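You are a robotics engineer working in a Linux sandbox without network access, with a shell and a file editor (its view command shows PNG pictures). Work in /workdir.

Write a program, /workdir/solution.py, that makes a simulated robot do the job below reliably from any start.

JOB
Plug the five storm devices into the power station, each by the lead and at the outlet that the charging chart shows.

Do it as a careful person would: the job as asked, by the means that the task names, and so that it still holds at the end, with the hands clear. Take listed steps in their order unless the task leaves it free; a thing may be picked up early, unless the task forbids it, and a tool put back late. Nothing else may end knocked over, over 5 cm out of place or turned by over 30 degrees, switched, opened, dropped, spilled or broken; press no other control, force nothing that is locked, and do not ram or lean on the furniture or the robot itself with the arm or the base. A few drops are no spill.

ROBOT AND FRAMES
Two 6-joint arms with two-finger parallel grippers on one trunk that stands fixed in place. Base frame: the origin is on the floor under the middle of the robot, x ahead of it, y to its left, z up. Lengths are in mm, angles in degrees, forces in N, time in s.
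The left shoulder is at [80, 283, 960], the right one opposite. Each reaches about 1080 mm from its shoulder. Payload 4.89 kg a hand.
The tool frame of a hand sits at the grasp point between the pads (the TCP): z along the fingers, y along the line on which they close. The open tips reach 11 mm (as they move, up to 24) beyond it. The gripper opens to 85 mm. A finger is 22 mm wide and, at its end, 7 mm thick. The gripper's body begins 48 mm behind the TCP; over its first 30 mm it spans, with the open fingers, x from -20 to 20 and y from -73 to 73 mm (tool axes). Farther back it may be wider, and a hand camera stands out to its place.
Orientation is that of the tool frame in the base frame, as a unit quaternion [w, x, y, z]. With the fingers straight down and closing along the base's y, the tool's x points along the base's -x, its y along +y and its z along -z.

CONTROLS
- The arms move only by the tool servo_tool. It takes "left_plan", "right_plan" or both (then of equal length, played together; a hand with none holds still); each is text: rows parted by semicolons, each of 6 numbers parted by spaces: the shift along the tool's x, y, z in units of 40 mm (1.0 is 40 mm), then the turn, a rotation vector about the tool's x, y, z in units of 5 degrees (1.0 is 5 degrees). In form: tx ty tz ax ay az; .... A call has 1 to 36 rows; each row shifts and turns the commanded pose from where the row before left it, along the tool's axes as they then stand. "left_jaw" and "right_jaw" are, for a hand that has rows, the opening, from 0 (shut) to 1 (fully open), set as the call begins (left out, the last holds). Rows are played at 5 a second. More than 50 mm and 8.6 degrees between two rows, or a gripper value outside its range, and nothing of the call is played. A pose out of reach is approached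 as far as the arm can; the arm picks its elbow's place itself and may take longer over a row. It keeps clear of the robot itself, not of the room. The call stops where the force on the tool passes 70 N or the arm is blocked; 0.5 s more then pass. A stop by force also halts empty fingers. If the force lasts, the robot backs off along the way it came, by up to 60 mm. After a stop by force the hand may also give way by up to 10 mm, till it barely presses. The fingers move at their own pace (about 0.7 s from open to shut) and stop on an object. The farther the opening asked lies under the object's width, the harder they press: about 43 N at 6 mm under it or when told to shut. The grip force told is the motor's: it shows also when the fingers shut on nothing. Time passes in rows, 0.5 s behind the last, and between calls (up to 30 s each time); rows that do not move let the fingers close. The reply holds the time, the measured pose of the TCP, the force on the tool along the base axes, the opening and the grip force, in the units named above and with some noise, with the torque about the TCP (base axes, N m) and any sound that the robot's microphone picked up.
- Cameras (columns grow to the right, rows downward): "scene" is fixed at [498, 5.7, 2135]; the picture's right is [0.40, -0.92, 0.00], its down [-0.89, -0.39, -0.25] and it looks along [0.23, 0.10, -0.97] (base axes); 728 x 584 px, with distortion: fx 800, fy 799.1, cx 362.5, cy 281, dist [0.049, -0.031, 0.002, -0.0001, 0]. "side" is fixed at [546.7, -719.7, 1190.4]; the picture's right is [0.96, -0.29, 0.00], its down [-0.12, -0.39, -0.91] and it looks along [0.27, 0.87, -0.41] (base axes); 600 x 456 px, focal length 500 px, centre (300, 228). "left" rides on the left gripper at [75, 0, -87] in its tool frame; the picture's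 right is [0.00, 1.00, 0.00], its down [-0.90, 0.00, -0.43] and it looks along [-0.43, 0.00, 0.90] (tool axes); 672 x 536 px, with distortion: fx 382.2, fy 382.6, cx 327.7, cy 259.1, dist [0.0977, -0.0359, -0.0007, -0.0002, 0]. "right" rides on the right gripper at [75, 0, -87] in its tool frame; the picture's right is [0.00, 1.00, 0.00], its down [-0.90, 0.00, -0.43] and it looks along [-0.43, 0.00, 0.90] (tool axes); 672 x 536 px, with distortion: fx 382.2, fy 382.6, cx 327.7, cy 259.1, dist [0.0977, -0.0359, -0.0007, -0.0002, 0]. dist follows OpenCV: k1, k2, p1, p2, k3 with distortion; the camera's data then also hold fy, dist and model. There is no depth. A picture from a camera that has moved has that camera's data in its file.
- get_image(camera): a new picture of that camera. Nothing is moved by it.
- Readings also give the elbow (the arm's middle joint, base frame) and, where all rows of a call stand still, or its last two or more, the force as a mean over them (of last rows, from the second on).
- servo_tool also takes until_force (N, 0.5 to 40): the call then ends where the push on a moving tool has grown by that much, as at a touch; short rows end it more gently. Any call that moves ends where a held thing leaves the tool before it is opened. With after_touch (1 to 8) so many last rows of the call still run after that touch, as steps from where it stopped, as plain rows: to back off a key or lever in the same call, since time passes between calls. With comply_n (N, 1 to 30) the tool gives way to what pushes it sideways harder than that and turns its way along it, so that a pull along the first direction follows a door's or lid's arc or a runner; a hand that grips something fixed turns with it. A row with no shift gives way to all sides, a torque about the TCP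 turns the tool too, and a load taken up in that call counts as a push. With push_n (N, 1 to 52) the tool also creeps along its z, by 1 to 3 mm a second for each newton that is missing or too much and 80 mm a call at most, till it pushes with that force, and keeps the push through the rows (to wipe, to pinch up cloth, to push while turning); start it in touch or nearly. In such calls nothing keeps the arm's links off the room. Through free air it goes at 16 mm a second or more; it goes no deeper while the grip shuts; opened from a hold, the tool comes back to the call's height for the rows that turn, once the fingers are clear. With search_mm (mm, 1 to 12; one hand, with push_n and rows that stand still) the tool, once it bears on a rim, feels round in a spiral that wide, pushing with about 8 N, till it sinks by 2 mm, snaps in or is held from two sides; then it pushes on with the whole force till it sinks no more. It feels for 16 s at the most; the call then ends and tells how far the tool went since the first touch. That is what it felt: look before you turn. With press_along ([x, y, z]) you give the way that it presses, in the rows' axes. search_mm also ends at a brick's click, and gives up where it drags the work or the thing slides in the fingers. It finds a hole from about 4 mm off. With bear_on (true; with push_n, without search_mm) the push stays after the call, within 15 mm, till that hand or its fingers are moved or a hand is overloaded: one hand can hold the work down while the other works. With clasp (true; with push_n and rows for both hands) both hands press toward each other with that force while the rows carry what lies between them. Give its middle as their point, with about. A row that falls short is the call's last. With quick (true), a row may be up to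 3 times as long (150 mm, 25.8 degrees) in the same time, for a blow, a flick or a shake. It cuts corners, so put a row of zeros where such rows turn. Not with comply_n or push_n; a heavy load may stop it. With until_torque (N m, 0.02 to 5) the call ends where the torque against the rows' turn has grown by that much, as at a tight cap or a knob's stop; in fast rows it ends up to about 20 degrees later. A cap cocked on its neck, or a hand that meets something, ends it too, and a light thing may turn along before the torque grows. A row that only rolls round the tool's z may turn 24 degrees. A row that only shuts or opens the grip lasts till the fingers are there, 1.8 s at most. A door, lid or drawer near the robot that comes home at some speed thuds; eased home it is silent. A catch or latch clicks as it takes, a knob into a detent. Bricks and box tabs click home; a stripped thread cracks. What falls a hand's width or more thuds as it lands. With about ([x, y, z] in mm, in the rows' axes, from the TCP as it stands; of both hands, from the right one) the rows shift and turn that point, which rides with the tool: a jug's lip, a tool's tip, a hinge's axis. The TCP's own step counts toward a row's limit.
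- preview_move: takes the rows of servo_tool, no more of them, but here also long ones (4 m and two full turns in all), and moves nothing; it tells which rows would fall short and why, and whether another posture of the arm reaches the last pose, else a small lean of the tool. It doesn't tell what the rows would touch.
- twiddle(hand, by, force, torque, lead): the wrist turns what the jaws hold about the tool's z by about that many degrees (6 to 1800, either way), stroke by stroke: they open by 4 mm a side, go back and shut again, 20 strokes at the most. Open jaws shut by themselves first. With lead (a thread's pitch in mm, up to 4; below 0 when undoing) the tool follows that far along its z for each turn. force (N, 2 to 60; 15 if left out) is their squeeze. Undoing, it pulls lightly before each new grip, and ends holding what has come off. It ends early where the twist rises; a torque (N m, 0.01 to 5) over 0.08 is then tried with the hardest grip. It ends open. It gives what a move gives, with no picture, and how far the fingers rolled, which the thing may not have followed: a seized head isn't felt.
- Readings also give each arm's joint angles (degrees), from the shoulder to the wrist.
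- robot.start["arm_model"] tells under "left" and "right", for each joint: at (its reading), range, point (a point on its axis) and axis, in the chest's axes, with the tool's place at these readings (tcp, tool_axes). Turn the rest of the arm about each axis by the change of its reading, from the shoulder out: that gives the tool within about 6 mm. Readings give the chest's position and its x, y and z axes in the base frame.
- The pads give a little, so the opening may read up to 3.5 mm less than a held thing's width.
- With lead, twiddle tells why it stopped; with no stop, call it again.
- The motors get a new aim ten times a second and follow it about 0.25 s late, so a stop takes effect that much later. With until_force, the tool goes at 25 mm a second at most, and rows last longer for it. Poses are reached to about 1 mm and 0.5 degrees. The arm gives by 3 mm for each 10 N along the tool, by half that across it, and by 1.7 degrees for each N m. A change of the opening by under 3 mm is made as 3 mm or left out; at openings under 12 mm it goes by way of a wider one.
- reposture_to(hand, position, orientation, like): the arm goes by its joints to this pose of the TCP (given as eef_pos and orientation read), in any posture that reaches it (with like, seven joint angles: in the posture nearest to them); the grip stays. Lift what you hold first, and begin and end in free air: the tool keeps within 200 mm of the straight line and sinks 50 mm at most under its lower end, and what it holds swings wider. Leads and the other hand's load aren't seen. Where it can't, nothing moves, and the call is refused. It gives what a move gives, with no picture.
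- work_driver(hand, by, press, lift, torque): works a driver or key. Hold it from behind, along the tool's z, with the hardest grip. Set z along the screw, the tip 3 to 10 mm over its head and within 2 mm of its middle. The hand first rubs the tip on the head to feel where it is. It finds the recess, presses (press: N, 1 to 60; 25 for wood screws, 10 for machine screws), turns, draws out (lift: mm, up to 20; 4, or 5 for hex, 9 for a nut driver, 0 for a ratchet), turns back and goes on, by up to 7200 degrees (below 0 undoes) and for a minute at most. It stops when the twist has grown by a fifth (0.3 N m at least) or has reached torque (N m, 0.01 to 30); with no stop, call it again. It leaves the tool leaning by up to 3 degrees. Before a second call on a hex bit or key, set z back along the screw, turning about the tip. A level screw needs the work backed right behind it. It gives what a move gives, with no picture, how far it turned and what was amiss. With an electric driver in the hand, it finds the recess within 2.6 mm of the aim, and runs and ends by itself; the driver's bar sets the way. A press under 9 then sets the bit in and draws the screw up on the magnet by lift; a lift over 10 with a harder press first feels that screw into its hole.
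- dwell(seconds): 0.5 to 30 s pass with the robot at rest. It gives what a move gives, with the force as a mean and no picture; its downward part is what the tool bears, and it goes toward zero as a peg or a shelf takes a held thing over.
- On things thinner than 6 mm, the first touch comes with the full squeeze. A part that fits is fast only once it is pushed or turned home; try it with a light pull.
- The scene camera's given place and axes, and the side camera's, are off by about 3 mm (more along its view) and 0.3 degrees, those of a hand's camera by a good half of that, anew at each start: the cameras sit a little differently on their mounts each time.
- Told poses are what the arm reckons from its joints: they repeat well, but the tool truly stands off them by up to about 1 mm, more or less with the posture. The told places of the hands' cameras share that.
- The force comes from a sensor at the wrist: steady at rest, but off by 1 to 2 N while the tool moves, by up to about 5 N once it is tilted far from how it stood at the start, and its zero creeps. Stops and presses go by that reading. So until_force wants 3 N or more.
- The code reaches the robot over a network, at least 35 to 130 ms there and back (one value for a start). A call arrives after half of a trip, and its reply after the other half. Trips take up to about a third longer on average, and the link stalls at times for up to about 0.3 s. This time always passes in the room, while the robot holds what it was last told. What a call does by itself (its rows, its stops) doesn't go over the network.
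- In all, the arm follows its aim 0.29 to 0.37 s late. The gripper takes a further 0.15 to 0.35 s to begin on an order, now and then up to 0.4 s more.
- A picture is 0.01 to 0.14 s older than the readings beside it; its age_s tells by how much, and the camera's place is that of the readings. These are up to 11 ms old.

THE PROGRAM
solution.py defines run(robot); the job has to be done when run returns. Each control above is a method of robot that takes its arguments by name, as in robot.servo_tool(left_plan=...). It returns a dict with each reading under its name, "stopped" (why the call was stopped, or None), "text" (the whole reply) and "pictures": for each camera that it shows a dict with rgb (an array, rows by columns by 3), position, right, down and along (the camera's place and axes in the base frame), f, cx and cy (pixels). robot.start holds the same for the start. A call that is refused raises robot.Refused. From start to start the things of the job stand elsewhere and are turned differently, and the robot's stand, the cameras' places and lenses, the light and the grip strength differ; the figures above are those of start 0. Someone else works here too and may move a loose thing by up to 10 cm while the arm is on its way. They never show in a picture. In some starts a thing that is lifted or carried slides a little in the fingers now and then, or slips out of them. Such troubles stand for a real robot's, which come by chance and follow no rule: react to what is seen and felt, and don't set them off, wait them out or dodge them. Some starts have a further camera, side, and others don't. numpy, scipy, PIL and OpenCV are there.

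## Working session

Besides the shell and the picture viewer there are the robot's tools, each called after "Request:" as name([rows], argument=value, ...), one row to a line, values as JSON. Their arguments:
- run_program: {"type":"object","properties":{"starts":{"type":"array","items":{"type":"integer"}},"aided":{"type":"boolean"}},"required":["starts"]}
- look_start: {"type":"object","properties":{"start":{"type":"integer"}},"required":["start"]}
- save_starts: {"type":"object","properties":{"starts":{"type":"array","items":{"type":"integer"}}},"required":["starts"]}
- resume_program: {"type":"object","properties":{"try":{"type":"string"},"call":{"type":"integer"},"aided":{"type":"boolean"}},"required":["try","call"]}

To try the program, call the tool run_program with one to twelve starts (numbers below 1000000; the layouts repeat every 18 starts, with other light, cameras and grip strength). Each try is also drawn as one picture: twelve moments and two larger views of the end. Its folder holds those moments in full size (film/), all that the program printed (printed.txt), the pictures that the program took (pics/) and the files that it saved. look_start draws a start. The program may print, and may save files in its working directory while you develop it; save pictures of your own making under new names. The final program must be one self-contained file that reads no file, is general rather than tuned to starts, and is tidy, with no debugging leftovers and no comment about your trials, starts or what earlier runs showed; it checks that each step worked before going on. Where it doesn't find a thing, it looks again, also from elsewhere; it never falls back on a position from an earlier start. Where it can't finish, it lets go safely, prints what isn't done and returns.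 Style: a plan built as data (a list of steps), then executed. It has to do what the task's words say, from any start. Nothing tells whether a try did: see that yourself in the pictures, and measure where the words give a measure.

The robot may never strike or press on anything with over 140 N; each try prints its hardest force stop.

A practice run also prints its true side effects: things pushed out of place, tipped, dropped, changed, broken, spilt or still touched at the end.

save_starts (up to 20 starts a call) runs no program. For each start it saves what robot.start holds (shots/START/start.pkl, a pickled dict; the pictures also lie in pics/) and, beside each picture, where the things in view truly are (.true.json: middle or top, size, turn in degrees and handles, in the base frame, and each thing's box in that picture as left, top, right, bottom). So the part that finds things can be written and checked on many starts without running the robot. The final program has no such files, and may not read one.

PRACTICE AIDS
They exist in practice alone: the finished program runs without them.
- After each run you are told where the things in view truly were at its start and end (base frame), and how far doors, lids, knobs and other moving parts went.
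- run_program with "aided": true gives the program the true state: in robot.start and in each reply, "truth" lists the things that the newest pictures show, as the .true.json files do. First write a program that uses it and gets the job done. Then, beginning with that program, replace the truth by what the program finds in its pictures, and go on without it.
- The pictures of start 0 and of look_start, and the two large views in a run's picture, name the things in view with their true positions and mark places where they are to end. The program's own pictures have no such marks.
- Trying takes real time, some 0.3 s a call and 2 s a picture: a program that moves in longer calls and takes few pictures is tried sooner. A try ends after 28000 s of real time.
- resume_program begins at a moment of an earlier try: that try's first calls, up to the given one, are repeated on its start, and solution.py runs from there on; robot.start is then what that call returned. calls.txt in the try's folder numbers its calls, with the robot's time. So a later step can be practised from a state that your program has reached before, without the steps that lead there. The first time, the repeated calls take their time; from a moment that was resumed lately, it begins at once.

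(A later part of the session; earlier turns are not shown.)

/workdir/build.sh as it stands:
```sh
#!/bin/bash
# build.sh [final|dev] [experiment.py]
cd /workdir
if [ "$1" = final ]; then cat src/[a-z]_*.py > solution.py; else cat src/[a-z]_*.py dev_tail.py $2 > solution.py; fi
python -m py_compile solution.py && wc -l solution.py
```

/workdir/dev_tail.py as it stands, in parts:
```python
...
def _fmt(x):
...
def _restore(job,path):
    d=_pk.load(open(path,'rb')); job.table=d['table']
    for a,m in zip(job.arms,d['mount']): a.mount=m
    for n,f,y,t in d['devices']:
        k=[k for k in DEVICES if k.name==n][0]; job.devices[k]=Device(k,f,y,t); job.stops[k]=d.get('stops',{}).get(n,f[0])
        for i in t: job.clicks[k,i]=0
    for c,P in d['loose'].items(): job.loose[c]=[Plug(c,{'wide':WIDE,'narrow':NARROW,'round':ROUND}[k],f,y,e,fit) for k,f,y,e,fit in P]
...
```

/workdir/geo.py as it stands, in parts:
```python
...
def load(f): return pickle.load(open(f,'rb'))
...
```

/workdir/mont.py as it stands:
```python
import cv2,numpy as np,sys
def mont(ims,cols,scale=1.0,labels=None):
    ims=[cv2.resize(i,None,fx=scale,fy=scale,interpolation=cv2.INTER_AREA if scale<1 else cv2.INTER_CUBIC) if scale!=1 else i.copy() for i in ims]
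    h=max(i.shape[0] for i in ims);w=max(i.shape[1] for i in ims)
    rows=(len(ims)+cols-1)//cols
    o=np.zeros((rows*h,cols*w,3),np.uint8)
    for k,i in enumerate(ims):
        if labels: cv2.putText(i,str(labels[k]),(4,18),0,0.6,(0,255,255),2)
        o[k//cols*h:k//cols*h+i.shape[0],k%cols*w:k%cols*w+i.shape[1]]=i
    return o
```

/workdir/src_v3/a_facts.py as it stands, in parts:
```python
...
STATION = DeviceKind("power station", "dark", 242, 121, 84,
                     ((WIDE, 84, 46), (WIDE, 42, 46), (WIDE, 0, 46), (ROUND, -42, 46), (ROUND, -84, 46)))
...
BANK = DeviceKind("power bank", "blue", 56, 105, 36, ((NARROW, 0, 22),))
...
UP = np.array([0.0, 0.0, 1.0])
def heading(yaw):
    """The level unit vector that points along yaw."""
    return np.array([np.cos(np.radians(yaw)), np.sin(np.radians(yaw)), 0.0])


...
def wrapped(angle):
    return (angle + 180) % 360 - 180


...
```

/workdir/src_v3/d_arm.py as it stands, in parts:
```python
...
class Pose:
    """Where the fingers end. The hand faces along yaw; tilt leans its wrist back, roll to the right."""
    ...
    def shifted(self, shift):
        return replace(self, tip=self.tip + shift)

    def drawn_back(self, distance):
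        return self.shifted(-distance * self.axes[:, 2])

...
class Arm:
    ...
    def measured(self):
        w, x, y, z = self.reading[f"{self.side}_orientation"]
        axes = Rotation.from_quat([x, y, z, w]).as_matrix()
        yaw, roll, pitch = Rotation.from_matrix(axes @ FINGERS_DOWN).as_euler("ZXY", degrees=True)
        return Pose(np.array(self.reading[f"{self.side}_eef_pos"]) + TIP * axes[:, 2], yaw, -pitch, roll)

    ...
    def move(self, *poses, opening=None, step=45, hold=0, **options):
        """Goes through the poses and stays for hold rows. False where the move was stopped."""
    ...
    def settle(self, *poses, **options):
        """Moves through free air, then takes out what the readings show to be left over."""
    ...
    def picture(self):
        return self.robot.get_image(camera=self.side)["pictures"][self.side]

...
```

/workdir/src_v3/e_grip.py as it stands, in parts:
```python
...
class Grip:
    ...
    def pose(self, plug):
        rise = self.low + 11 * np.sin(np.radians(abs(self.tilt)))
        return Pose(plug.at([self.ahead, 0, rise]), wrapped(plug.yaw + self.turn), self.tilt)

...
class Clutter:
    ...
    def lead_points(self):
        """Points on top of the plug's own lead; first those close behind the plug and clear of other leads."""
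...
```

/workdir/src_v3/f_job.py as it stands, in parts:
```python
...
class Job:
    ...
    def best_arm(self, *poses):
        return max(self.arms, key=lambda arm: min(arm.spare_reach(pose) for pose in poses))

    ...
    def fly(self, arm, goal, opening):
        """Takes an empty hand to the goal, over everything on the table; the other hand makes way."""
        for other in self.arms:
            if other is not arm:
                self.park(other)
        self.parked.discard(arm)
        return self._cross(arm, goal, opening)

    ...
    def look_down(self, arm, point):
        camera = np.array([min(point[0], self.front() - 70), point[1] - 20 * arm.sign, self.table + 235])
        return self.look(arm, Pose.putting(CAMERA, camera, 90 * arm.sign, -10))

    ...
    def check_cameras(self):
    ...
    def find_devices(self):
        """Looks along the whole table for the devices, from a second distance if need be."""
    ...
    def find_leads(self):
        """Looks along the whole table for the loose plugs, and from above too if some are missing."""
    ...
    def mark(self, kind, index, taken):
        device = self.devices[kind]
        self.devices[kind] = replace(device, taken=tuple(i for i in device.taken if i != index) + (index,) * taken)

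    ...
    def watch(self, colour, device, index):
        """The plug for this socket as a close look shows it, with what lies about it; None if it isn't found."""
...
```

```bash
cd /workdir; cat ex/e4.py ex/e5.py; ls runs | tail -30; ls runs/040_start84; sed -n 1,5p runs/040_start84/calls.txt; sed -n 300,420p runs/040_start84/calls.txt | cut -c1-150
```

```text
def _tr(robot):
    return [(t['centre'],t.get('foot_top_z')) for t in robot.truth if t['name']=='red narrow plug']
def roll(job,plug,place,side,angle):
    grip=Grip(0,0,6.5); arm=job.best_arm(grip.pose(plug)); hold=job.grasp(arm,plug,grip)
    def show(s): arm.picture(); print('   ',s,arm.measured().tip,arm.force,arm.opening,_tr(arm.robot))
    pose=grip.pose(place); arm.move(pose.shifted(14*UP),step=20)
    pose=replace(pose,tip=place.foot+11*UP,roll=side*angle)
    away=-pose.axes[:,2]*[1,1,0]
    arm.move(pose.shifted(12*UP),step=20); arm.move(pose.shifted(-3*UP),step=2,until_force=3); show('down')
    arm.move(arm.pose.shifted(3*UP),opening=arm.opening+10,hold=5); show('open')
    arm.move(arm.pose.shifted(25*away),step=4); show('away')
    arm.move(replace(arm.pose.shifted(45*UP),roll=0),step=15)
def experiment(robot):
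    job=Job(robot); _restore(job,'/workdir/runs/031_start43/s0329.pkl')
    dev=job.devices[RADIO]
    for a in ((94,-1,45),(0,1,45),(0,-1,45),None):
        c=job.watch('red',dev,0); print(_fmt(c),_tr(robot))
        if not c.plug.on_edge or a is None: break
        place=next(c.clear_places((a[0],))); print(a,_fmt(place)); roll(job,c.plug,place,*a[1:]); job.remember(c.plug,place)
def experiment(robot):
    job=Job(robot); _restore(job,'/workdir/runs/031_start63/s0242.pkl')
    job.connect('white',STATION,3)
033_start43
034_start43
035_start43
036_start63
037_start44
038_start44
039_start72
039_start73
039_start74
039_start75
039_start76
039_start77
039_start78
039_start79
039_start80
039_start81
039_start82
039_start83
040_start1001
040_start2346
040_start250001
040_start31415
040_start77777
040_start84
040_start85
040_start86
040_start87
040_start88
040_start89
040_start999983
calls.txt
film
film.png
pics
printed.txt
solution.py
1 2.2 s servo_tool
2 4.8 s servo_tool
3 4.9 s get_image
4 7.6 s servo_tool
5 10.2 s servo_tool
300 568.3 s servo_tool
301 569.7 s servo_tool
302 571.1 s servo_tool
303 572.4 s servo_tool
304 573.8 s servo_tool
305 575.2 s servo_tool
306 576.6 s servo_tool
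307 577.6 s servo_tool
308 579.8 s servo_tool
309 581.2 s servo_tool
310 582.2 s servo_tool
311 584.0 s servo_tool
312 584.0 s get_image
313 586.1 s servo_tool
314 586.2 s get_image
315 587.3 s servo_tool
316 592.1 s servo_tool
317 592.2 s get_image
318 594.1 s servo_tool
319 594.2 s get_image
320 596.9 s servo_tool
321 598.7 s servo_tool
322 600.5 s servo_tool
323 601.8 s servo_tool
324 603.6 s servo_tool
325 605.8 s servo_tool
326 606.7 s servo_tool
327 608.2 s servo_tool
328 611.5 s servo_tool
329 613.7 s servo_tool
330 616.1 s servo_tool
331 618.1 s servo_tool
332 619.9 s servo_tool
333 621.9 s servo_tool
334 623.1 s servo_tool
335 627.2 s servo_tool
336 627.4 s get_image
337 631.4 s servo_tool
338 633.2 s servo_tool
339 635.0 s servo_tool
340 636.4 s servo_tool
341 638.2 s servo_tool
342 640.4 s servo_tool
343 641.3 s servo_tool
344 642.7 s servo_tool
345 644.1 s servo_tool
346 646.3 s servo_tool
347 648.6 s servo_tool
348 650.6 s servo_tool
349 652.4 s servo_tool
350 654.4 s servo_tool
351 655.5 s servo_tool
352 659.7 s servo_tool
353 660.0 s get_image
354 664.2 s servo_tool
355 666.0 s servo_tool
356 667.8 s servo_tool
357 669.2 s servo_tool
358 670.9 s servo_tool
359 673.3 s servo_tool
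360 674.3 s servo_tool
361 675.6 s servo_tool
362 677.0 s servo_tool
363 679.2 s servo_tool
364 681.6 s servo_tool
365 683.6 s servo_tool
366 685.3 s servo_tool
367 687.3 s servo_tool
368 688.5 s servo_tool
369 692.7 s servo_tool
370 692.8 s get_image
371 697.2 s servo_tool
372 699.0 s servo_tool
373 700.8 s servo_tool
374 702.1 s servo_tool
375 703.5 s servo_tool
376 704.9 s servo_tool
377 706.7 s servo_tool
378 708.8 s servo_tool
379 709.8 s servo_tool
380 711.3 s servo_tool
381 712.5 s servo_tool
382 714.7 s servo_tool
383 717.1 s servo_tool
384 719.0 s servo_tool
385 720.8 s servo_tool
386 722.8 s servo_tool
387 724.0 s servo_tool
388 728.1 s servo_tool
389 728.3 s get_image
390 732.5 s servo_tool
391 734.3 s servo_tool
392 736.0 s servo_tool
393 737.4 s servo_tool
394 738.8 s servo_tool
395 740.6 s servo_tool
396 742.8 s servo_tool
397 743.7 s servo_tool
398 745.1 s servo_tool
399 746.5 s servo_tool
400 748.7 s servo_tool
401 751.1 s servo_tool
402 753.0 s servo_tool
403 754.8 s servo_tool
404 756.8 s servo_tool
405 758.0 s servo_tool
406 762.1 s servo_tool
407 762.2 s get_image
408 766.9 s servo_tool
409 768.6 s servo_tool
410 770.4 s servo_tool
411 771.8 s servo_tool
412 773.1 s servo_tool
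413 774.5 s servo_tool
414 776.3 s servo_tool
415 778.5 s servo_tool
416 779.4 s servo_tool
417 780.8 s servo_tool
418 782.0 s servo_tool
419 784.2 s servo_tool
420 786.6 s servo_tool
```

```bash
cd /workdir; cat src/c_find.py | sed -n 110,225p; cat shp.py sh.py lg.py ed.py
```

```text
                  for size in (kind.rim[1] / 2 + 2 + reach[1], kind.rim[0] / 2 + 1.6 + reach[0]))
    up, across = np.meshgrid(height + ups, left + lefts, indexing="ij")
    patch = view.unfold(view.rgb, device.at(np.stack([0 * up, across, up], -1)))
    middle = patch[:, len(lefts) // 2 - 3 * scale:len(lefts) // 2 + 3 * scale]
    sample = socket_picture(kind, np.median(middle.reshape(-1, 3), axis=0), scale)
    match = cv2.matchTemplate(patch, sample, cv2.TM_CCOEFF_NORMED)
    row, column = np.unravel_index(np.argmax(match), match.shape)
    if match[row, column] < 0.55:
        return None
    seen = device.at([0, left + lefts[column + sample.shape[1] // 2], height + ups[row + sample.shape[0] // 2]])
    ray = seen - view.origin
    socket = view.origin + ray * (device.socket(index)[2] - view.origin[2]) / ray[2]
    return replace(device, foot=device.foot + socket - device.socket(index))


# ---------------------------------------------------------------- finding plugs


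def plug_outline(points, pose, size, rounding, slant):
    """How much of each point (x, y) a plug covers, seen along the slant (shift per mm of height)."""
    ahead, left = heading(pose[2])[:2], heading(pose[2] + 90)[:2]
    offset = points - pose[:2] - slant * size[1] / 2
    aside = np.array([-slant[1], slant[0]]) / (np.linalg.norm(slant) + 1e-6)
    ways = np.array([ahead, left, aside, (ahead + left) / 2 ** 0.5, (ahead - left) / 2 ** 0.5])
    extent = (np.abs(ways @ np.array([ahead, left, slant]).T) @ (np.array([BODY, *size]) / 2 - rounding)
              + rounding * np.hypot(1, ways @ slant) + 1e-3)
    extent[2] += 99 * (not aside.any())
    body = (np.abs(offset @ ways.T) - extent).max(1)
    behind = -(offset @ ahead) - BODY / 2
    radius = np.interp(behind, (0, 10, 11), (3.7, 2.5, 2.0)) * np.hypot(1, left @ slant)
    tail = np.maximum(np.abs(offset @ left) - radius, np.abs(behind - 9) - 11)
    return ramp(np.minimum(body, tail), 0.7, -0.7)


def fit_plug(view, colour, kinds, ground, start, closely):
    """The plug that best explains the colour around the start (x, y, yaw)."""
    level = view.table + 6
    points = start[:2] + lattice(np.arange(-44, 44.1, 0.9), np.arange(-44, 44.1, 0.9))
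    local = (points - start[:2]) @ level_axes(start[2])[:2, :2].T
    points = points[(np.abs(local[:, 0]) < 44) & (np.abs(local[:, 1]) < 15 + 0.4 * np.abs(local[:, 0]))]
    spots = np.column_stack([points, np.full(len(points), level)])
    known = view.sample(ground, spots) * (1 - 0.85 * view.sample(view.leads(but=colour), spots))
    evidence = (2 * view.sample(view.masks[colour], spots) - 1) * known
    slant = (start[:2] - view.origin[:2]) / (view.origin[2] - level)
    points = points + 6 * slant
    shapes = [(kind, False) for kind in dict.fromkeys(kinds)]
    shapes += [(kind, True) for kind, _ in shapes if closely and kind is not ROUND]

    def cover(pose, kind, on_edge):
        size = np.array([kind.height, kind.width] if on_edge else [kind.width, kind.height], float)
        size[0] *= (view.origin[2] - level) / (view.origin[2] - view.table - size[1] + kind.rounding)
        return plug_outline(points, pose, size, kind.rounding, slant)

    def best(shape, begin, steps):
        return (*climb(lambda p: cover(p, *shape) @ evidence, begin, steps, 0.15), shape)

    pose, _, _ = max((best(shapes[0], start + [0, 0, turn], (3, 3, 10)) for turn in (0, 180)), key=lambda r: r[1])
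    fits = [best(shape, pose, (1, 1, 3)) for shape in shapes]
    pose, score, (kind, on_edge) = max(fits, key=lambda r: r[1] * (0.97 if r[2][1] else 1))
    inside = cover(pose, kind, on_edge)
    around = np.clip(plug_outline(points, pose, np.array([kind.width + 9, kind.height]), 1, slant) - inside, 0, 1)
    around /= around.sum() + 1
    fit = score / (0.5 * inside @ known + 0.5 * inside.sum() + 1) - around @ np.maximum(evidence, 0)
    plug = Plug(colour, kind, np.array([*pose[:2], view.table]), wrapped(pose[2]), on_edge, fit, closely)
    if colour == "white":
        flanks = (plug.at(lattice(np.arange(-16, 17, 2), side * np.arange(12, 28, 2), [0])) for side in (1, -1))
        plug.fit *= ramp(min(view.sample(view.masks["table"], flank).mean() for flank in flanks), 0.1, 0.35)
    return plug


def find_plugs(view, colour, kinds, devices, centre, reach, closely=False):
    """The plugs of this colour that lie on the table within reach of the centre."""
    ground = view.open_ground(devices)
    xs, ys = (centre[i] + np.arange(-reach, reach) for i in (0, 1))
    plane = np.stack(np.meshgrid(xs, ys, view.table + 6, indexing="ij"), -1)[:, :, 0]
    mask = (view.unfold(view.masks[colour] * ground, plane) > 0.5).astype(np.uint8)
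    disc = cv2.getStructuringElement(cv2.MORPH_ELLIPSE, (7, 7))
    crossed = cv2.dilate(view.unfold(view.leads(but=colour), plane), np.ones((3, 3))) > 0.5
    mask |= cv2.morphologyEx(mask, cv2.MORPH_CLOSE, disc, iterations=2) & crossed
    thick = cv2.morphologyEx(mask, cv2.MORPH_OPEN, disc)
    count, labels, stats, _ = cv2.connectedComponentsWithStats(thick)
    plugs = []
    for label in range(1, count):
        if not 70 < stats[label, cv2.CC_STAT_AREA] < 1600:
            continue
        blob = plane[labels == label][:, :2]
        middle = blob.mean(0)
        near = plane[(mask > 0) & (np.linalg.norm(plane[..., :2] - middle, axis=-1) < 30)][:, :2]
        axis = np.linalg.svd(near - middle, full_matrices=False)[2][0]
        start = np.array([*middle, np.degrees(np.arctan2(axis[1], axis[0]))])
        plugs.append(fit_plug(view, colour, kinds, ground, start, closely))
    return distinct([plug for plug in plugs
                     if plug.fit > 0.25 and not any(device.is_beside(plug.foot) for device in devices)])


def distinct(plugs):
    """The best of each group of sightings of one plug, the best first."""
    kept = []
    for plug in sorted(plugs, key=lambda p: -p.fit):
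        if all(np.linalg.norm(plug.foot - other.foot) > 24 for other in kept):
            kept.append(plug)
    return kept


def shows_plug(view, colour, device, index):
    """Whether a plug of this colour sticks out of the socket."""
    kind, left, height = device.kind.sockets[index]
    back = lattice(np.arange(-26, -15), np.arange(-3, 3.1), [kind.height / 2]) + [0, left, height]
    return view.sample(view.masks[colour], device.at(back)).mean() > 0.5


def shows_rider(view, colour, device, index):
    """Whether another lead lies across the plug that is held before the socket."""
    kind, left, height = device.kind.sockets[index]
    top = lattice(np.arange(-BODY, 7) - kind.pin - STAND_OFF, np.arange(-4, 5), [kind.height / 2 + 2])
    return view.sample(view.leads(but=colour), device.at(top + [0, left, height])).sum() > 15
import sys,glob,cv2,numpy as np
from mont import mont
run,cols,scale=sys.argv[1],int(sys.argv[2]),float(sys.argv[3]); F=sorted(f for f in glob.glob(f'runs/{run}/pics/*.png') if not f.split('/')[-1].startswith('000'))
ids=range(int(sys.argv[4]),int(sys.argv[5])+1)
cv2.imwrite('v/a.png',mont([np.ascontiguousarray(cv2.imread(F[i-1])[::-1,::-1]) for i in ids],cols,scale,[F[i-1].split('/')[-1][:-4] for i in ids]))
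import sys,glob
from geo import *; from mont import mont
run,cols,scale=sys.argv[1],int(sys.argv[2]),float(sys.argv[3]); ids=[int(a) for a in sys.argv[4:]]
ims=[];lab=[]
for x in sorted(glob.glob(f'runs/{run}/p[0-9]*.pkl')):
    if int(x.split('/p')[-1][:3]) in ids:
        ims.append(np.ascontiguousarray(load(x)['pic']['rgb'][::-1,::-1,::-1]));lab.append(x.split('/')[-1][:-4])
cv2.imwrite('v/a.png',mont(ims,cols,scale,lab))
import sys,re
# lg.py RUN [from_marker [to_marker]] [-f] : compact log
L=open(f'runs/{sys.argv[1]}/log.txt').read().split('\n')
full='-f' in sys.argv; a=[x for x in sys.argv[2:] if x!='-f']
on=not a; out=[]
for l in L:
    if a and a[0] in l and l.startswith('=='): on=True
    elif on and len(a)>1 and a[1] in l and l.startswith('=='): break
    if not on: continue
    if not full:
        if re.match(r"\s+(! #\d+ \w+ \['stopped in row \d+ \(\w+ hand\): the force on the tool changed|touch|locate  -> <|insert|is_plugged.*True|connect  -> True|press_home  -> True|push |lay_down|seat .*True|sight  -> <|<|feel_table|find_\w+  -> True)",l): continue
    l=re.sub(r'\s+',' ',l).replace('[ ','[').replace(' fit ',' f')
    if l.lstrip().startswith('grasp'): l=re.sub(r'<\w+ (wide|narrow|round)[^>]*> ','',l); l=re.sub(r'<hold \w+ open ([\d.]+)[^>]*>',r'\1',l)
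    if l.startswith(' shut') and not full:
        last=l; continue
    if l.startswith(' grasp') and 'None' in l and not full: l+=last
    if l.startswith(' curve'):
        P=re.findall(r'(\d+\.\d)\((-?\d+),(-?\d+),(-?\d+)\)(\*?)',l)
        if P[-1][4] and not full: l=f' OK peak {max(-int(p[1]) for p in P)} end '+'{}({},{},{})'.format(*P[-1][:4])
        else: l=' '+' '.join('{}({},{},{}){}'.format(*p) for p in P if int(p[1])<-1)
    if not full and l.startswith('==') and out and out[-1].startswith('=='): out.pop()
    out.append(l[:300])
print('\n'.join(out))
def sub(path,old,new,cnt=1):
    s=open(path).read(); assert s.count(old)>=1,(path,old); open(path,'w').write(s.replace(old,new,cnt))
def between(path,start,end,new):
    s=open(path).read(); i=s.index(start); j=s.index(end,i) if end else len(s); open(path,'w').write(s[:i]+new+s[j:])
A,B,C,D,G,J=('/workdir/src/'+n for n in ('a_facts.py','b_view.py','c_find.py','d_arm.py','e_grip.py','f_job.py'))
```

```bash
cd /workdir; ls runs/040_start84/pics | sed -n 50,75p | tr '\n' ' '; echo; grep -n get_image runs/040_start84/calls.txt | awk '{n++; if ($1+0>300 && $1+0<460) print n, $0}'; echo; grep -n get_image runs/040_start86/calls.txt | awk '{n++; if ($1+0>250) printf "%d:%d ", n, $1+0}'; ls runs/040_start84/film
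```

```text
120_right.png 123_left.json 123_left.png 125_left.json 125_left.png 128_left.json 128_left.png 131_right.json 131_right.png 133_right.json 133_right.png 137_left.json 137_left.png 139_left.json 139_left.png 155_left.json 155_left.png 169_left.json 169_left.png 185_left.json 185_left.png 187_left.json 187_left.png 189_left.json 189_left.png 203_left.json 
49 312:312 584.0 s get_image
50 314:314 586.2 s get_image
51 317:317 592.2 s get_image
52 319:319 594.2 s get_image
53 336:336 627.4 s get_image
54 353:353 660.0 s get_image
55 370:370 692.8 s get_image
56 389:389 728.3 s get_image
57 407:407 762.2 s get_image
58 426:426 797.9 s get_image
59 444:444 833.3 s get_image
60 446:446 838.3 s get_image
61 458:458 861.3 s get_image

44:258 45:276 46:278 47:280 48:299 49:311 50:329 51:331 52:334 53:351 54:368 55:386 56:402 57:421 58:440 59:458 60:460 61:473 62:487 63:490 64:493 65:503 66:519 67:522 68:525 69:527 70:540 71:558 72:561 73:564 74:566 75:577 76:594 77:597 78:599 79:602 80:604 81:606 82:608 83:611 84:619 85:636 86:654 87:670 88:687 89:706 90:724 91:727 92:730 93:733 94:735 95:737 96:740 00_0s.png
01_49s.png
02_89s.png
03_150s.png
04_216s.png
05_342s.png
06_473s.png
07_687s.png
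08_804s.png
09_996s.png
10_1167s.png
11_1412s.png
```

```bash
cd /workdir; python - <<'E'
import cv2,glob,numpy as np
from mont import mont
ims=[];lab=[]
for r,c in (('040_start84',(319,353,444)),('040_start86',(334,368,440))):
    for k in c:
        f=glob.glob(f'runs/{r}/pics/{k:03d}_*.png')[0]; ims.append(np.ascontiguousarray(cv2.imread(f)[::-1,::-1])); lab.append(r[4:]+' '+str(k))
cv2.imwrite('v/a.png',mont(ims,3,0.75,lab))
E
```

```text
Traceback (most recent call last):
  File "<stdin>", line 6, in <module>
IndexError: list index out of range
```

View /workdir/v/a.png

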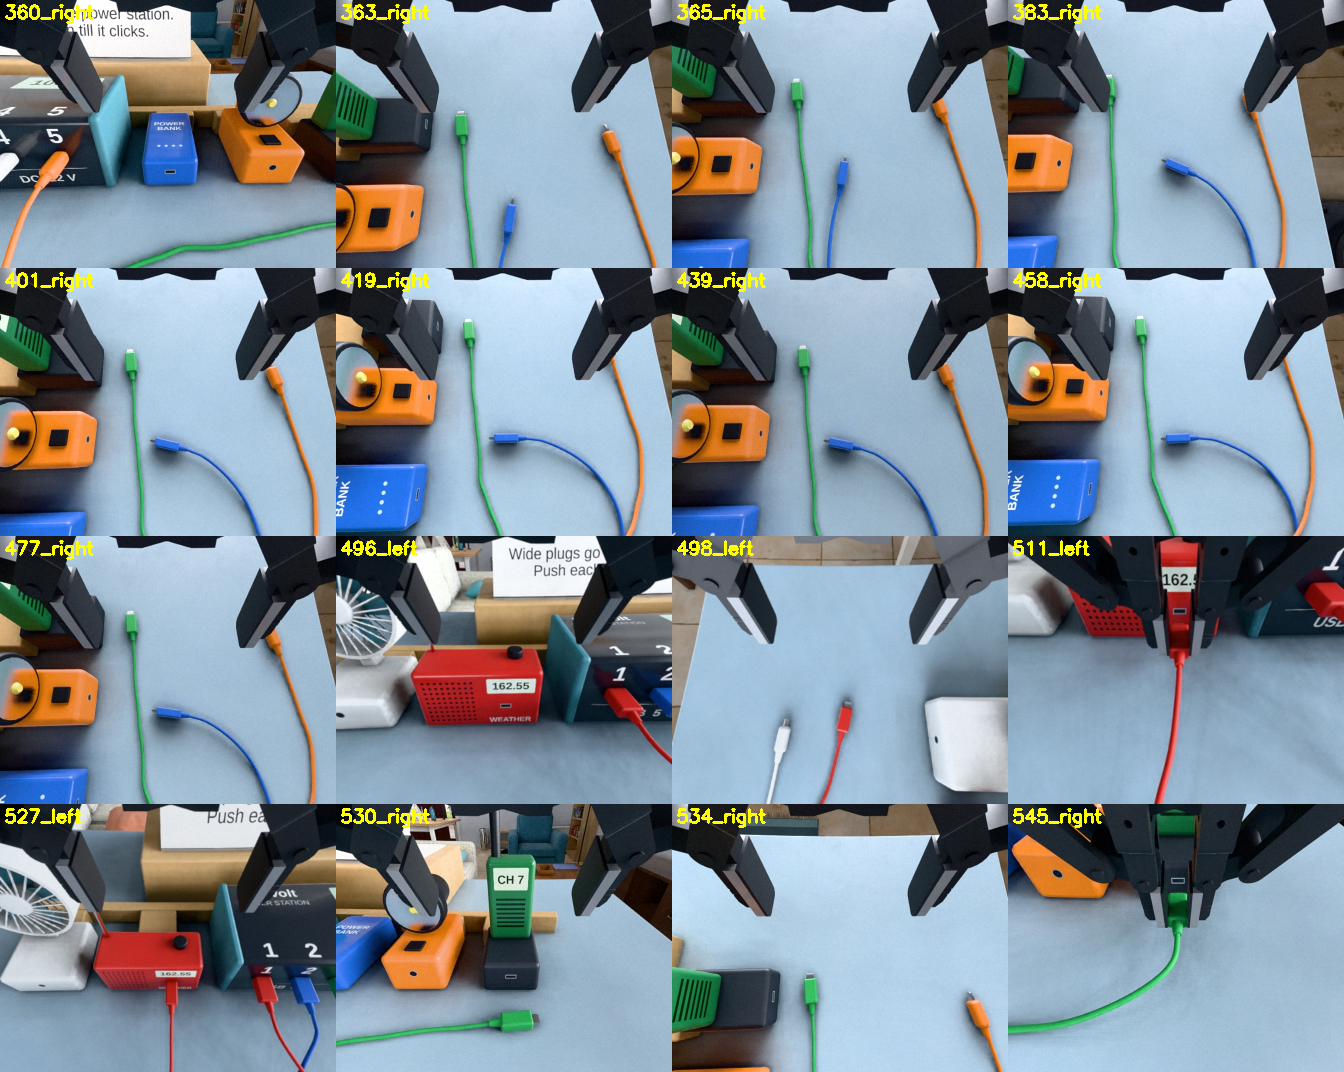

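```bash
cd /workdir; ls runs/040_start86/film; python - <<'E'
import cv2,glob,numpy as np
from mont import mont
F=['runs/040_start84/film/00_0s.png','runs/040_start84/film/11_1412s.png']+[sorted(glob.glob('runs/040_start86/film/*'))[i] for i in (0,-1)]
ims=[cv2.imread(f) for f in F]; print([i.shape for i in ims])
cv2.imwrite('v/a.png',mont(ims,2,1.0,F))
E
```

```text
00_0s.png
01_50s.png
02_88s.png
03_148s.png
04_210s.png
05_331s.png
06_455s.png
07_662s.png
08_775s.png
09_956s.png
10_1121s.png
11_1343s.png
[(400, 640, 3), (400, 640, 3), (400, 640, 3), (400, 640, 3)]
```

View /workdir/v/a.png

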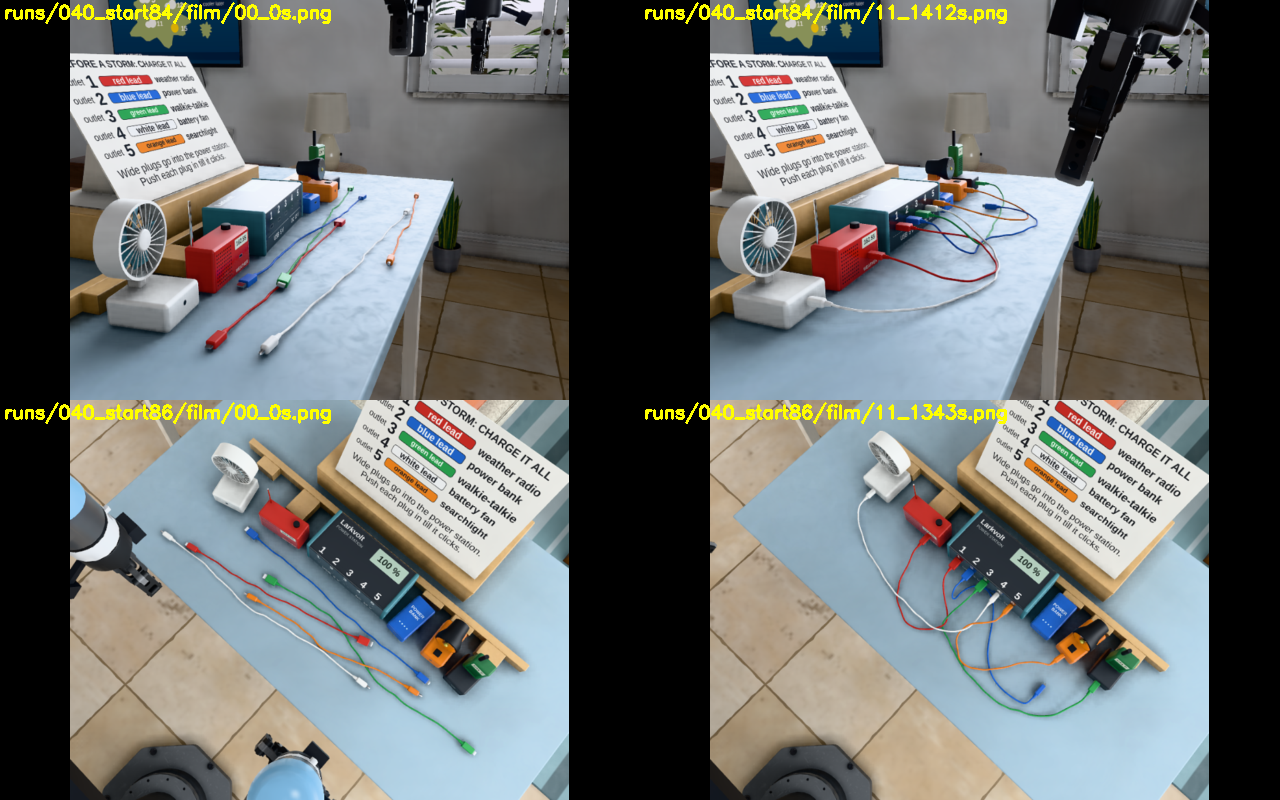

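```bash
cd /workdir; cat > ex/lib.py <<'E'
import os
def _tr(robot,name='blue narrow plug'):
    return [({k:v for k,v in t.items() if k in ('centre','size','turn','turn_deg','foot_top_z','tilt')}) for t in robot.truth if t['name']==name]
def _save(self,path):
    _pk.dump(dict(table=self.table,mount=[x.mount for x in self.arms],devices=[(d.kind.name,d.foot,d.yaw,d.taken) for d in self.devices.values()],
        stops={k.name:v for k,v in self.stops.items()},loose={c:[(p.kind.name,p.foot,p.yaw,p.on_edge,p.fit) for p in P] for c,P in self.loose.items()}),open(path,'wb'))
def _rebuild(job):
    job.check_cameras(); job.table=740.7; job.find_devices()
    for i in range(5): job.mark(STATION,i,True); job.clicks[STATION,i]=0
    job.find_leads(); _save(job,'state.pkl')
E
cat > ex/e6.py <<'E'
def experiment(robot):
    job=Job(robot); _rebuild(job)
    c=job.watch('blue',job.devices[BANK],0); print(_fmt(c),[t for t in robot.truth if t['name']=='blue narrow plug'])
    job.look_down(job.arms[0],np.array([760,40,740]))
E
./build.sh dev "ex/lib.py ex/e6.py"
```

```text
1452 solution.py
```

Request:
resume_program(try="040_start84", call=314, aided=true)

```text
start 84: the program ran to its end; ended at 658 s after 36 calls; force stops 0; side effects: none; picture: runs/041_start84/film.png
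truly, at the start (base frame, mm): red lead middle [773.0, 125.0, 742.0]; red wide plug middle [772.0, -116.0, 745.0], turned 180.0 degrees; red narrow plug middle [775.0, 365.0, 745.0], turned 0.0 degrees; blue lead middle [802.0, -64.0, 743.0]; blue wide plug middle [819.0, 206.0, 745.0], turned -4.0 degrees; blue narrow plug middle [781.0, -333.0, 745.0], turned 175.0 degrees; green lead middle [802.0, -110.0, 742.0]; green wide plug middle [764.0, 189.0, 748.0], turned 10.0 degrees; green narrow plug middle [834.0, -408.0, 745.0], turned -173.0 degrees; white lead middle [678.0, 56.0, 742.0]; white round plug middle [650.0, -244.0, 746.0], turned 176.0 degrees; white round plug middle [708.0, 356.0, 746.0], turned -6.0 degrees; orange lead middle [637.0, -174.0, 742.0]; orange round plug middle [626.0, 48.0, 746.0], turned 3.0 degrees; orange round plug middle [653.0, -395.0, 746.0], turned -175.0 degrees; battery fan middle [891.0, 335.0, 821.0], turned -84.0 degrees
truly, at the end (base frame, mm): red lead middle [744.0, 145.0, 752.0]; red wide plug middle [856.0, 71.0, 786.0], turned -89.0 degrees; red narrow plug middle [775.0, 352.0, 745.0], turned -13.0 degrees; blue lead middle [770.0, -46.0, 751.0]; blue wide plug middle [856.0, 29.0, 786.0], turned -91.0 degrees; blue narrow plug middle [773.0, -286.0, 747.0], turned 169.0 degrees; green lead middle [788.0, -121.0, 751.0]; green wide plug middle [856.0, -12.0, 786.0], turned -91.0 degrees; green narrow plug middle [834.0, -392.0, 745.0], turned -173.0 degrees; white lead middle [688.0, 70.0, 749.0]; white round plug middle [857.0, -55.0, 786.0], turned -90.0 degrees; white round plug middle [705.0, 332.0, 746.0], turned -8.0 degrees; orange lead middle [688.0, -187.0, 753.0]; orange round plug middle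 [857.0, -97.0, 786.0], turned -90.0 degrees; orange round plug middle [649.0, -374.0, 746.0], turned -166.0 degrees; weather radio middle [896.0, 199.0, 810.0], turned -90.0 degrees
<blue narrow EDGE [ 774.4 -286.7] -100 fit 0.83> c0/0/0/0 [{'name': 'blue narrow plug', 'centre': [773.0, -286.0, 747.0], 'size': [14.0, 10.0, 44.0], 'yaw': 169.0, 'tilt': 90, 'foot_top_z': [740.0, 754.0]}]
connected  {'find_leads': '1'} t 657.8 pics 14 wall 70
```

Request:
resume_program(try="040_start86", call=329, aided=true)

```text
start 86: the program ran to its end; ended at 668 s after 35 calls; force stops 0; side effects: none; picture: runs/042_start86/film.png
truly, at the start (base frame, mm): red lead middle [740.0, 91.0, 743.0]; red wide plug middle [801.0, -143.0, 746.0], turned -161.0 degrees; red narrow plug middle [692.0, 327.0, 745.0], turned 11.0 degrees; blue lead middle [823.0, -29.0, 742.0]; blue wide plug middle [819.0, 243.0, 745.0], turned 1.0 degrees; blue narrow plug middle [828.0, -299.0, 745.0], turned -179.0 degrees; green lead middle [771.0, -173.0, 742.0]; green wide plug middle [762.0, 122.0, 745.0], turned 12.0 degrees; green narrow plug middle [776.0, -470.0, 745.0], turned -178.0 degrees; white lead middle [692.0, 96.0, 742.0]; white round plug middle [724.0, -203.0, 746.0], turned -175.0 degrees; white round plug middle [672.0, 396.0, 746.0], turned 5.0 degrees; orange lead middle [739.0, -90.0, 743.0]; orange round plug middle [699.0, 127.0, 746.0], turned 13.0 degrees; orange round plug middle [790.0, -304.0, 746.0], turned -171.0 degrees
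truly, at the end (base frame, mm): red lead middle [727.0, 112.0, 751.0]; red wide plug middle [856.0, 63.0, 786.0], turned -88.0 degrees; red narrow plug middle [694.0, 318.0, 745.0], turned 11.0 degrees; blue lead middle [832.0, -57.0, 750.0]; blue wide plug middle [856.0, 22.0, 786.0], turned -90.0 degrees; blue narrow plug middle [818.0, -284.0, 747.0], turned -5.0 degrees; green lead middle [755.0, -172.0, 749.0]; green wide plug middle [856.0, -20.0, 786.0], turned -91.0 degrees; green narrow plug middle [775.0, -454.0, 745.0], turned -177.0 degrees; white lead middle [683.0, 82.0, 749.0]; white round plug middle [857.0, -62.0, 786.0], turned -89.0 degrees; white round plug middle [671.0, 360.0, 746.0], turned -8.0 degrees; orange lead middle [738.0, -150.0, 753.0]; orange round plug middle [857.0, -104.0, 786.0], turned -90.0 degrees; orange round plug middle [795.0, -310.0, 746.0], turned -155.0 degrees; weather radio middle [896.0, 189.0, 810.0], turned -90.0 degrees
<blue narrow EDGE [ 817.6 -283.5] -93 fit 0.84> c0/0/0/0 [{'name': 'blue narrow plug', 'centre': [818.0, -284.0, 747.0], 'size': [14.0, 10.0, 44.0], 'yaw': -5.0, 'tilt': 90, 'foot_top_z': [740.0, 754.0]}]
connected  {'find_leads': '1'} t 668.2 pics 14 wall 63
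```

```bash
cd /workdir; cp runs/041_start84/state.pkl ex/st84.pkl; cp runs/042_start86/state.pkl ex/st86.pkl
cat >> ex/lib.py <<'E'
def _tr(robot,name='blue narrow plug'):
    return [(t['centre'],t.get('yaw'),t.get('tilt')) for t in robot.truth if t['name']==name]
def _which(robot):
    return '84' if abs(robot.start['t']-586.2)<1 else '86'
def _show(arm,s,name='blue narrow plug'):
    arm.picture(); print('   ',s,arm.measured().tip,arm.force,arm.opening,_tr(arm.robot,name))
E
cat > ex/e6.py <<'E'
def experiment(robot):
    job=Job(robot); _restore(job,f'/workdir/ex/st{_which(robot)}.pkl')
    for side in (1,-1):
        c=job.watch('blue',job.devices[BANK],0); print(_fmt(c),_tr(robot))
        plug=c.plug
        if not plug.on_edge: break
        pts=c.lead_points(); p=pts[0]; print('point',p)
        yaw=wrapped(plug.yaw+90); way=heading(yaw)*side
        start=Pose(p-4*way,yaw,0); arm=job.best_arm(start)
        job.fly(arm,start.drawn_back(45),0); arm.settle(start.drawn_back(12),step=12)
        arm.move(start.shifted(-6*UP),step=2,until_force=3); _show(arm,'down')
        for i in range(5):
            arm.move(arm.pose.shifted(2.5*way),hold=2); _show(arm,i)
        arm.move(arm.pose.drawn_back(10),step=3); _show(arm,'up')
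        arm.move(arm.pose.drawn_back(45),step=15)
E
./build.sh dev "ex/lib.py ex/e6.py"
```

```text
1469 solution.py
```

Request:
resume_program(try="040_start84", call=314, aided=true)

```text
start 84: the program ran to its end; ended at 642 s after 44 calls; force stops 0; side effects: none; picture: runs/043_start84/film.png
truly, at the start (base frame, mm): red lead middle [773.0, 125.0, 742.0]; red wide plug middle [772.0, -116.0, 745.0], turned 180.0 degrees; red narrow plug middle [775.0, 365.0, 745.0], turned 0.0 degrees; blue lead middle [802.0, -64.0, 743.0]; blue wide plug middle [819.0, 206.0, 745.0], turned -4.0 degrees; blue narrow plug middle [781.0, -333.0, 745.0], turned 175.0 degrees; green lead middle [802.0, -110.0, 742.0]; green wide plug middle [764.0, 189.0, 748.0], turned 10.0 degrees; green narrow plug middle [834.0, -408.0, 745.0], turned -173.0 degrees; white lead middle [678.0, 56.0, 742.0]; white round plug middle [650.0, -244.0, 746.0], turned 176.0 degrees; white round plug middle [708.0, 356.0, 746.0], turned -6.0 degrees; orange lead middle [637.0, -174.0, 742.0]; orange round plug middle [626.0, 48.0, 746.0], turned 3.0 degrees; orange round plug middle [653.0, -395.0, 746.0], turned -175.0 degrees; battery fan middle [891.0, 335.0, 821.0], turned -84.0 degrees
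truly, at the end (base frame, mm): red lead middle [744.0, 145.0, 752.0]; red wide plug middle [856.0, 71.0, 786.0], turned -89.0 degrees; red narrow plug middle [775.0, 352.0, 745.0], turned -13.0 degrees; blue lead middle [770.0, -48.0, 751.0]; blue wide plug middle [856.0, 29.0, 786.0], turned -91.0 degrees; blue narrow plug middle [776.0, -289.0, 747.0], turned 177.0 degrees; green lead middle [788.0, -121.0, 751.0]; green wide plug middle [856.0, -12.0, 786.0], turned -91.0 degrees; green narrow plug middle [834.0, -393.0, 745.0], turned -173.0 degrees; white lead middle [688.0, 70.0, 749.0]; white round plug middle [857.0, -55.0, 786.0], turned -90.0 degrees; white round plug middle [705.0, 332.0, 746.0], turned -8.0 degrees; orange lead middle [688.0, -187.0, 753.0]; orange round plug middle [857.0, -97.0, 786.0], turned -90.0 degrees; orange round plug middle [649.0, -374.0, 746.0], turned -166.0 degrees; searchlight middle [921.0, -294.0, 794.0], turned -90.0 degrees
<blue narrow EDGE [ 774.2 -287. ] -100 fit 0.86> c0/0/0/0 [([773.0, -286.0, 747.0], 169.0, 90)]
point [ 783.4 -242.9  744.7]
    down [ 780.  -241.7  744.1] [-0.6  0.   1.2] 0.0 [([773.0, -285.0, 749.0], -100.0, 101)]
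    0 [ 782.2 -242.   744.4] [-0.8  0.4  0.4] 0.0 [([773.0, -285.0, 749.0], -104.0, 101)]
    1 [ 784.6 -243.1  744.3] [-0.3  0.1  0.3] 0.0 [([774.0, -286.0, 749.0], -108.0, 100)]
    2 [ 786.7 -243.2  744.1] [-0.7  0.4  0.8] 0.0 [([775.0, -285.0, 749.0], -109.0, 101)]
    3 [ 788.6 -243.2  744.2] [-0.8  0.4  0.6] 0.0 [([778.0, -286.0, 749.0], -108.0, 101)]
    4 [ 791.9 -244.2  744.2] [-0.5 -0.2  0.6] 0.0 [([782.0, -287.0, 749.0], -107.0, 100)]
    up [ 791.8 -244.1  754. ] [ 0.   0.2 -0.3] 0.0 [([783.0, -289.0, 747.0], 173.0, 90)]
<blue narrow EDGE [ 784.  -290.2] -99 fit 0.86> c0/0/0/0 [([783.0, -289.0, 747.0], 173.0, 90)]
point [ 792.2 -246.   744.7]
    down [ 796.2 -246.8  744.1] [-0.3  0.7  1.5] 0.0 [([783.0, -289.0, 749.0], -97.0, 101)]
    0 [ 794.1 -246.6  744.4] [0.5 0.2 0.7] 0.0 [([783.0, -289.0, 749.0], -95.0, 100)]
    1 [ 791.1 -246.   744.2] [0.  0.  0.9] 0.0 [([782.0, -289.0, 749.0], -90.0, 100)]
    2 [ 789.  -245.9  744.4] [ 0.3 -0.1  0.3] 0.0 [([781.0, -289.0, 749.0], -88.0, 101)]
    3 [ 786.4 -244.6  744.4] [ 0.5 -0.1  0.3] 0.0 [([779.0, -287.0, 749.0], -86.0, 101)]
    4 [ 783.6 -244.5  744.5] [-0.1 -0.3  0.8] 0.0 [([778.0, -287.0, 749.0], -85.0, 100)]
    up [ 783.7 -244.6  754. ] [-0.8  0.5 -0.5] 0.0 [([776.0, -289.0, 747.0], 177.0, 90)]
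connected  {} t 641.7 pics 16 wall 108
```

```bash
cd /workdir; cat >> ex/lib.py <<'E'
def _tr(robot,name='blue narrow plug'):
    return [(t['centre'],t.get('yaw'),t.get('tilt'),t['foot_top_z']) for t in robot.truth if t['name']==name]
E
cat > ex/e6.py <<'E'
def experiment(robot):
    job=Job(robot); _restore(job,f'/workdir/ex/st{_which(robot)}.pkl')
    for side in (1,-1):
        c=job.watch('blue',job.devices[BANK],0); print(_fmt(c),_tr(robot))
        plug=c.plug
        if not plug.on_edge: break
        pts=c.lead_points(); p=pts[0]; print('point',p)
        yaw=wrapped(plug.yaw+90); way=heading(yaw)*side
        start=Pose(p-5*way,yaw,0); arm=job.best_arm(start)
        job.fly(arm,start.drawn_back(45),0); arm.settle(start.drawn_back(12),step=12)
        arm.move(start.shifted(-8*UP),step=2,until_force=6); arm.move(arm.pose.shifted(-1.5*UP),hold=2); _show(arm,'down')
        for i in range(4):
            arm.move(arm.pose.shifted(3.5*way),hold=2); _show(arm,i)
        arm.move(arm.pose.drawn_back(10),step=3); _show(arm,'up')
        arm.move(arm.pose.drawn_back(45),step=15)
E
./build.sh dev "ex/lib.py ex/e6.py"
```

```text
1471 solution.py
```

Request:
resume_program(try="040_start84", call=314, aided=true)

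```text
start 84: the program ran to its end; ended at 640 s after 41 calls; force stops 0; side effects: none; picture: runs/044_start84/film.png
truly, at the start (base frame, mm): red lead middle [773.0, 125.0, 742.0]; red wide plug middle [772.0, -116.0, 745.0], turned 180.0 degrees; red narrow plug middle [775.0, 365.0, 745.0], turned 0.0 degrees; blue lead middle [802.0, -64.0, 743.0]; blue wide plug middle [819.0, 206.0, 745.0], turned -4.0 degrees; blue narrow plug middle [781.0, -333.0, 745.0], turned 175.0 degrees; green lead middle [802.0, -110.0, 742.0]; green wide plug middle [764.0, 189.0, 748.0], turned 10.0 degrees; green narrow plug middle [834.0, -408.0, 745.0], turned -173.0 degrees; white lead middle [678.0, 56.0, 742.0]; white round plug middle [650.0, -244.0, 746.0], turned 176.0 degrees; white round plug middle [708.0, 356.0, 746.0], turned -6.0 degrees; orange lead middle [637.0, -174.0, 742.0]; orange round plug middle [626.0, 48.0, 746.0], turned 3.0 degrees; orange round plug middle [653.0, -395.0, 746.0], turned -175.0 degrees; battery fan middle [891.0, 335.0, 821.0], turned -84.0 degrees
truly, at the end (base frame, mm): red lead middle [744.0, 145.0, 752.0]; red wide plug middle [856.0, 71.0, 786.0], turned -89.0 degrees; red narrow plug middle [775.0, 352.0, 745.0], turned -13.0 degrees; blue lead middle [770.0, -48.0, 751.0]; blue wide plug middle [856.0, 29.0, 786.0], turned -91.0 degrees; blue narrow plug middle [774.0, -289.0, 747.0], turned 175.0 degrees; green lead middle [788.0, -121.0, 751.0]; green wide plug middle [856.0, -12.0, 786.0], turned -91.0 degrees; green narrow plug middle [834.0, -392.0, 745.0], turned -173.0 degrees; white lead middle [688.0, 70.0, 749.0]; white round plug middle [857.0, -55.0, 786.0], turned -90.0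 degrees; white round plug middle [705.0, 332.0, 746.0], turned -8.0 degrees; orange lead middle [688.0, -187.0, 753.0]; orange round plug middle [857.0, -97.0, 786.0], turned -90.0 degrees; orange round plug middle [649.0, -374.0, 746.0], turned -166.0 degrees; searchlight middle [921.0, -294.0, 794.0], turned -90.0 degrees
<blue narrow EDGE [ 773.9 -286.8] -101 fit 0.86> c0/0/0/0 [([773.0, -286.0, 747.0], 169.0, 90, [740.0, 754.0])]
point [ 783.1 -242.7  744.7]
    down [ 778.  -242.6  743.9] [-1.1 -0.2  4.2] 0.0 [([773.0, -285.0, 749.0], -99.0, 102, [738.0, 761.0])]
    0 [ 780.6 -242.1  743.9] [-3.1 -0.1  5.7] 0.0 [([773.0, -285.0, 749.0], -103.0, 103, [738.0, 761.0])]
    1 [ 784.3 -242.7  743.7] [-3.7  1.1  6. ] 0.0 [([774.0, -285.0, 749.0], -108.0, 102, [738.0, 761.0])]
    2 [ 787.3 -243.4  743.7] [-3.1  1.4  5.9] 0.0 [([776.0, -285.0, 749.0], -110.0, 102, [738.0, 761.0])]
    3 [ 791.3 -244.3  743.8] [-3.4  0.5  5.5] 0.0 [([780.0, -286.0, 749.0], -110.0, 102, [738.0, 761.0])]
    up [ 792.  -244.2  751.5] [-0.6  0.2 -0.3] 0.0 [([782.0, -289.0, 747.0], 172.0, 90, [740.0, 754.0])]
<blue narrow EDGE [ 783.3 -289.5] -101 fit 0.86> c0/0/0/0 [([782.0, -289.0, 747.0], 172.0, 90, [740.0, 754.0])]
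point [ 791.7 -245.3  744.7]
    down [ 797.  -246.5  743.9] [-0.9  0.   4.4] 0.0 [([783.0, -288.0, 749.0], -100.0, 102, [738.0, 761.0])]
    0 [ 794.4 -246.   743.9] [ 2.  -1.5  3.9] 0.0 [([782.0, -288.0, 749.0], -96.0, 102, [738.0, 761.0])]
    1 [ 791.  -245.3  744. ] [ 2.5 -0.9  4.4] 0.0 [([782.0, -287.0, 749.0], -91.0, 103, [738.0, 761.0])]
    2 [ 787.7 -244.6  744. ] [ 2.2 -1.2  4.8] 0.0 [([780.0, -287.0, 749.0], -88.0, 103, [738.0, 761.0])]
    3 [ 784.3 -244.   743.8] [ 2.2 -0.2  4.5] 0.0 [([778.0, -286.0, 749.0], -86.0, 102, [738.0, 761.0])]
    up [ 782.7 -244.   752. ] [-0.2  0.8 -0.5] 0.0 [([774.0, -289.0, 747.0], 175.0, 90, [740.0, 754.0])]
connected  {} t 640.3 pics 14 wall 100
```

```bash
cd /workdir; ls shots | head -30 | tr '\n' ' '; python - <<'E'
import json,glob,numpy as np
D={}
for s in sorted(glob.glob('shots/*'),key=lambda x:int(x.split('/')[-1])):
    T={}
    for f in glob.glob(s+'/pics/*.true.json'):
        j=json.load(open(f)); j=j if isinstance(j,list) else j.get('things',j)
        for t in j: T[t['name'],tuple(t['centre'])]=t
    out=[]
    for c in ('red','blue','green','white','orange'):
        P=[np.array(k[1]) for k in T if k[0].startswith(c) and 'plug' in k[0]]
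        out.append(round(np.linalg.norm(P[0]-P[1])) if len(P)==2 else None)
    print(s,out,[ (k[0],t['centre'],t['size']) for k,t in T.items() if 'table' in k[0]])
E
```

```text
0 1 10 11 12 13 14 15 16 17 18 19 2 20 21 22 23 24 25 26 27 28 29 3 30 31 32 33 34 35 shots/0 [482, 542, 602, 591, 444] []
shots/1 [473, 542, 600, 597, 443] []
shots/2 [479, 540, 597, 597, 440] []
shots/3 [481, 541, 601, 587, 444] []
shots/4 [481, 541, 601, 597, 443] []
shots/5 [482, 541, 596, 603, 444] []
shots/6 [476, 541, 599, 603, 444] []
shots/7 [482, 541, 598, 603, 437] []
shots/8 [483, 542, 602, 604, 444] []
shots/9 [472, 539, 602, 604, 443] []
shots/10 [481, 542, 597, 604, 442] []
shots/11 [482, 542, 601, 604, 444] []
shots/12 [482, 539, 601, 604, 444] []
shots/13 [445, 542, 602, 604, 444] []
shots/14 [482, 542, 592, 601, 441] []
shots/15 [481, 541, 601, 599, 442] []
shots/16 [482, 541, 600, 602, 441] []
shots/17 [482, 542, 602, 604, 444] []
shots/18 [482, 542, 602, 591, 444] []
shots/19 [473, 542, 600, 597, 443] []
shots/20 [479, 540, 597, 597, 440] []
shots/21 [481, 541, 601, 587, 444] []
shots/22 [481, 541, 601, 597, 443] []
shots/23 [482, 541, 596, 603, 444] []
shots/24 [476, 541, 599, 603, 444] []
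shots/25 [482, 541, 598, 603, 437] []
shots/26 [483, 542, 602, 604, 444] []
shots/27 [472, 539, 602, 604, 443] []
shots/28 [481, 542, 597, 604, 442] []
shots/29 [482, 542, 601, 604, 444] []
shots/30 [482, 539, 601, 604, 444] []
shots/31 [445, 541, 601, 604, 443] []
shots/32 [482, 542, 592, 601, 441] []
shots/33 [481, 541, 601, 599, 442] []
shots/34 [482, 541, 600, 602, 441] []
shots/35 [482, 542, 602, 604, 444] []
shots/36 [482, 542, 602, 591, 444] []
shots/37 [472, 542, 599, 596, 443] []
```

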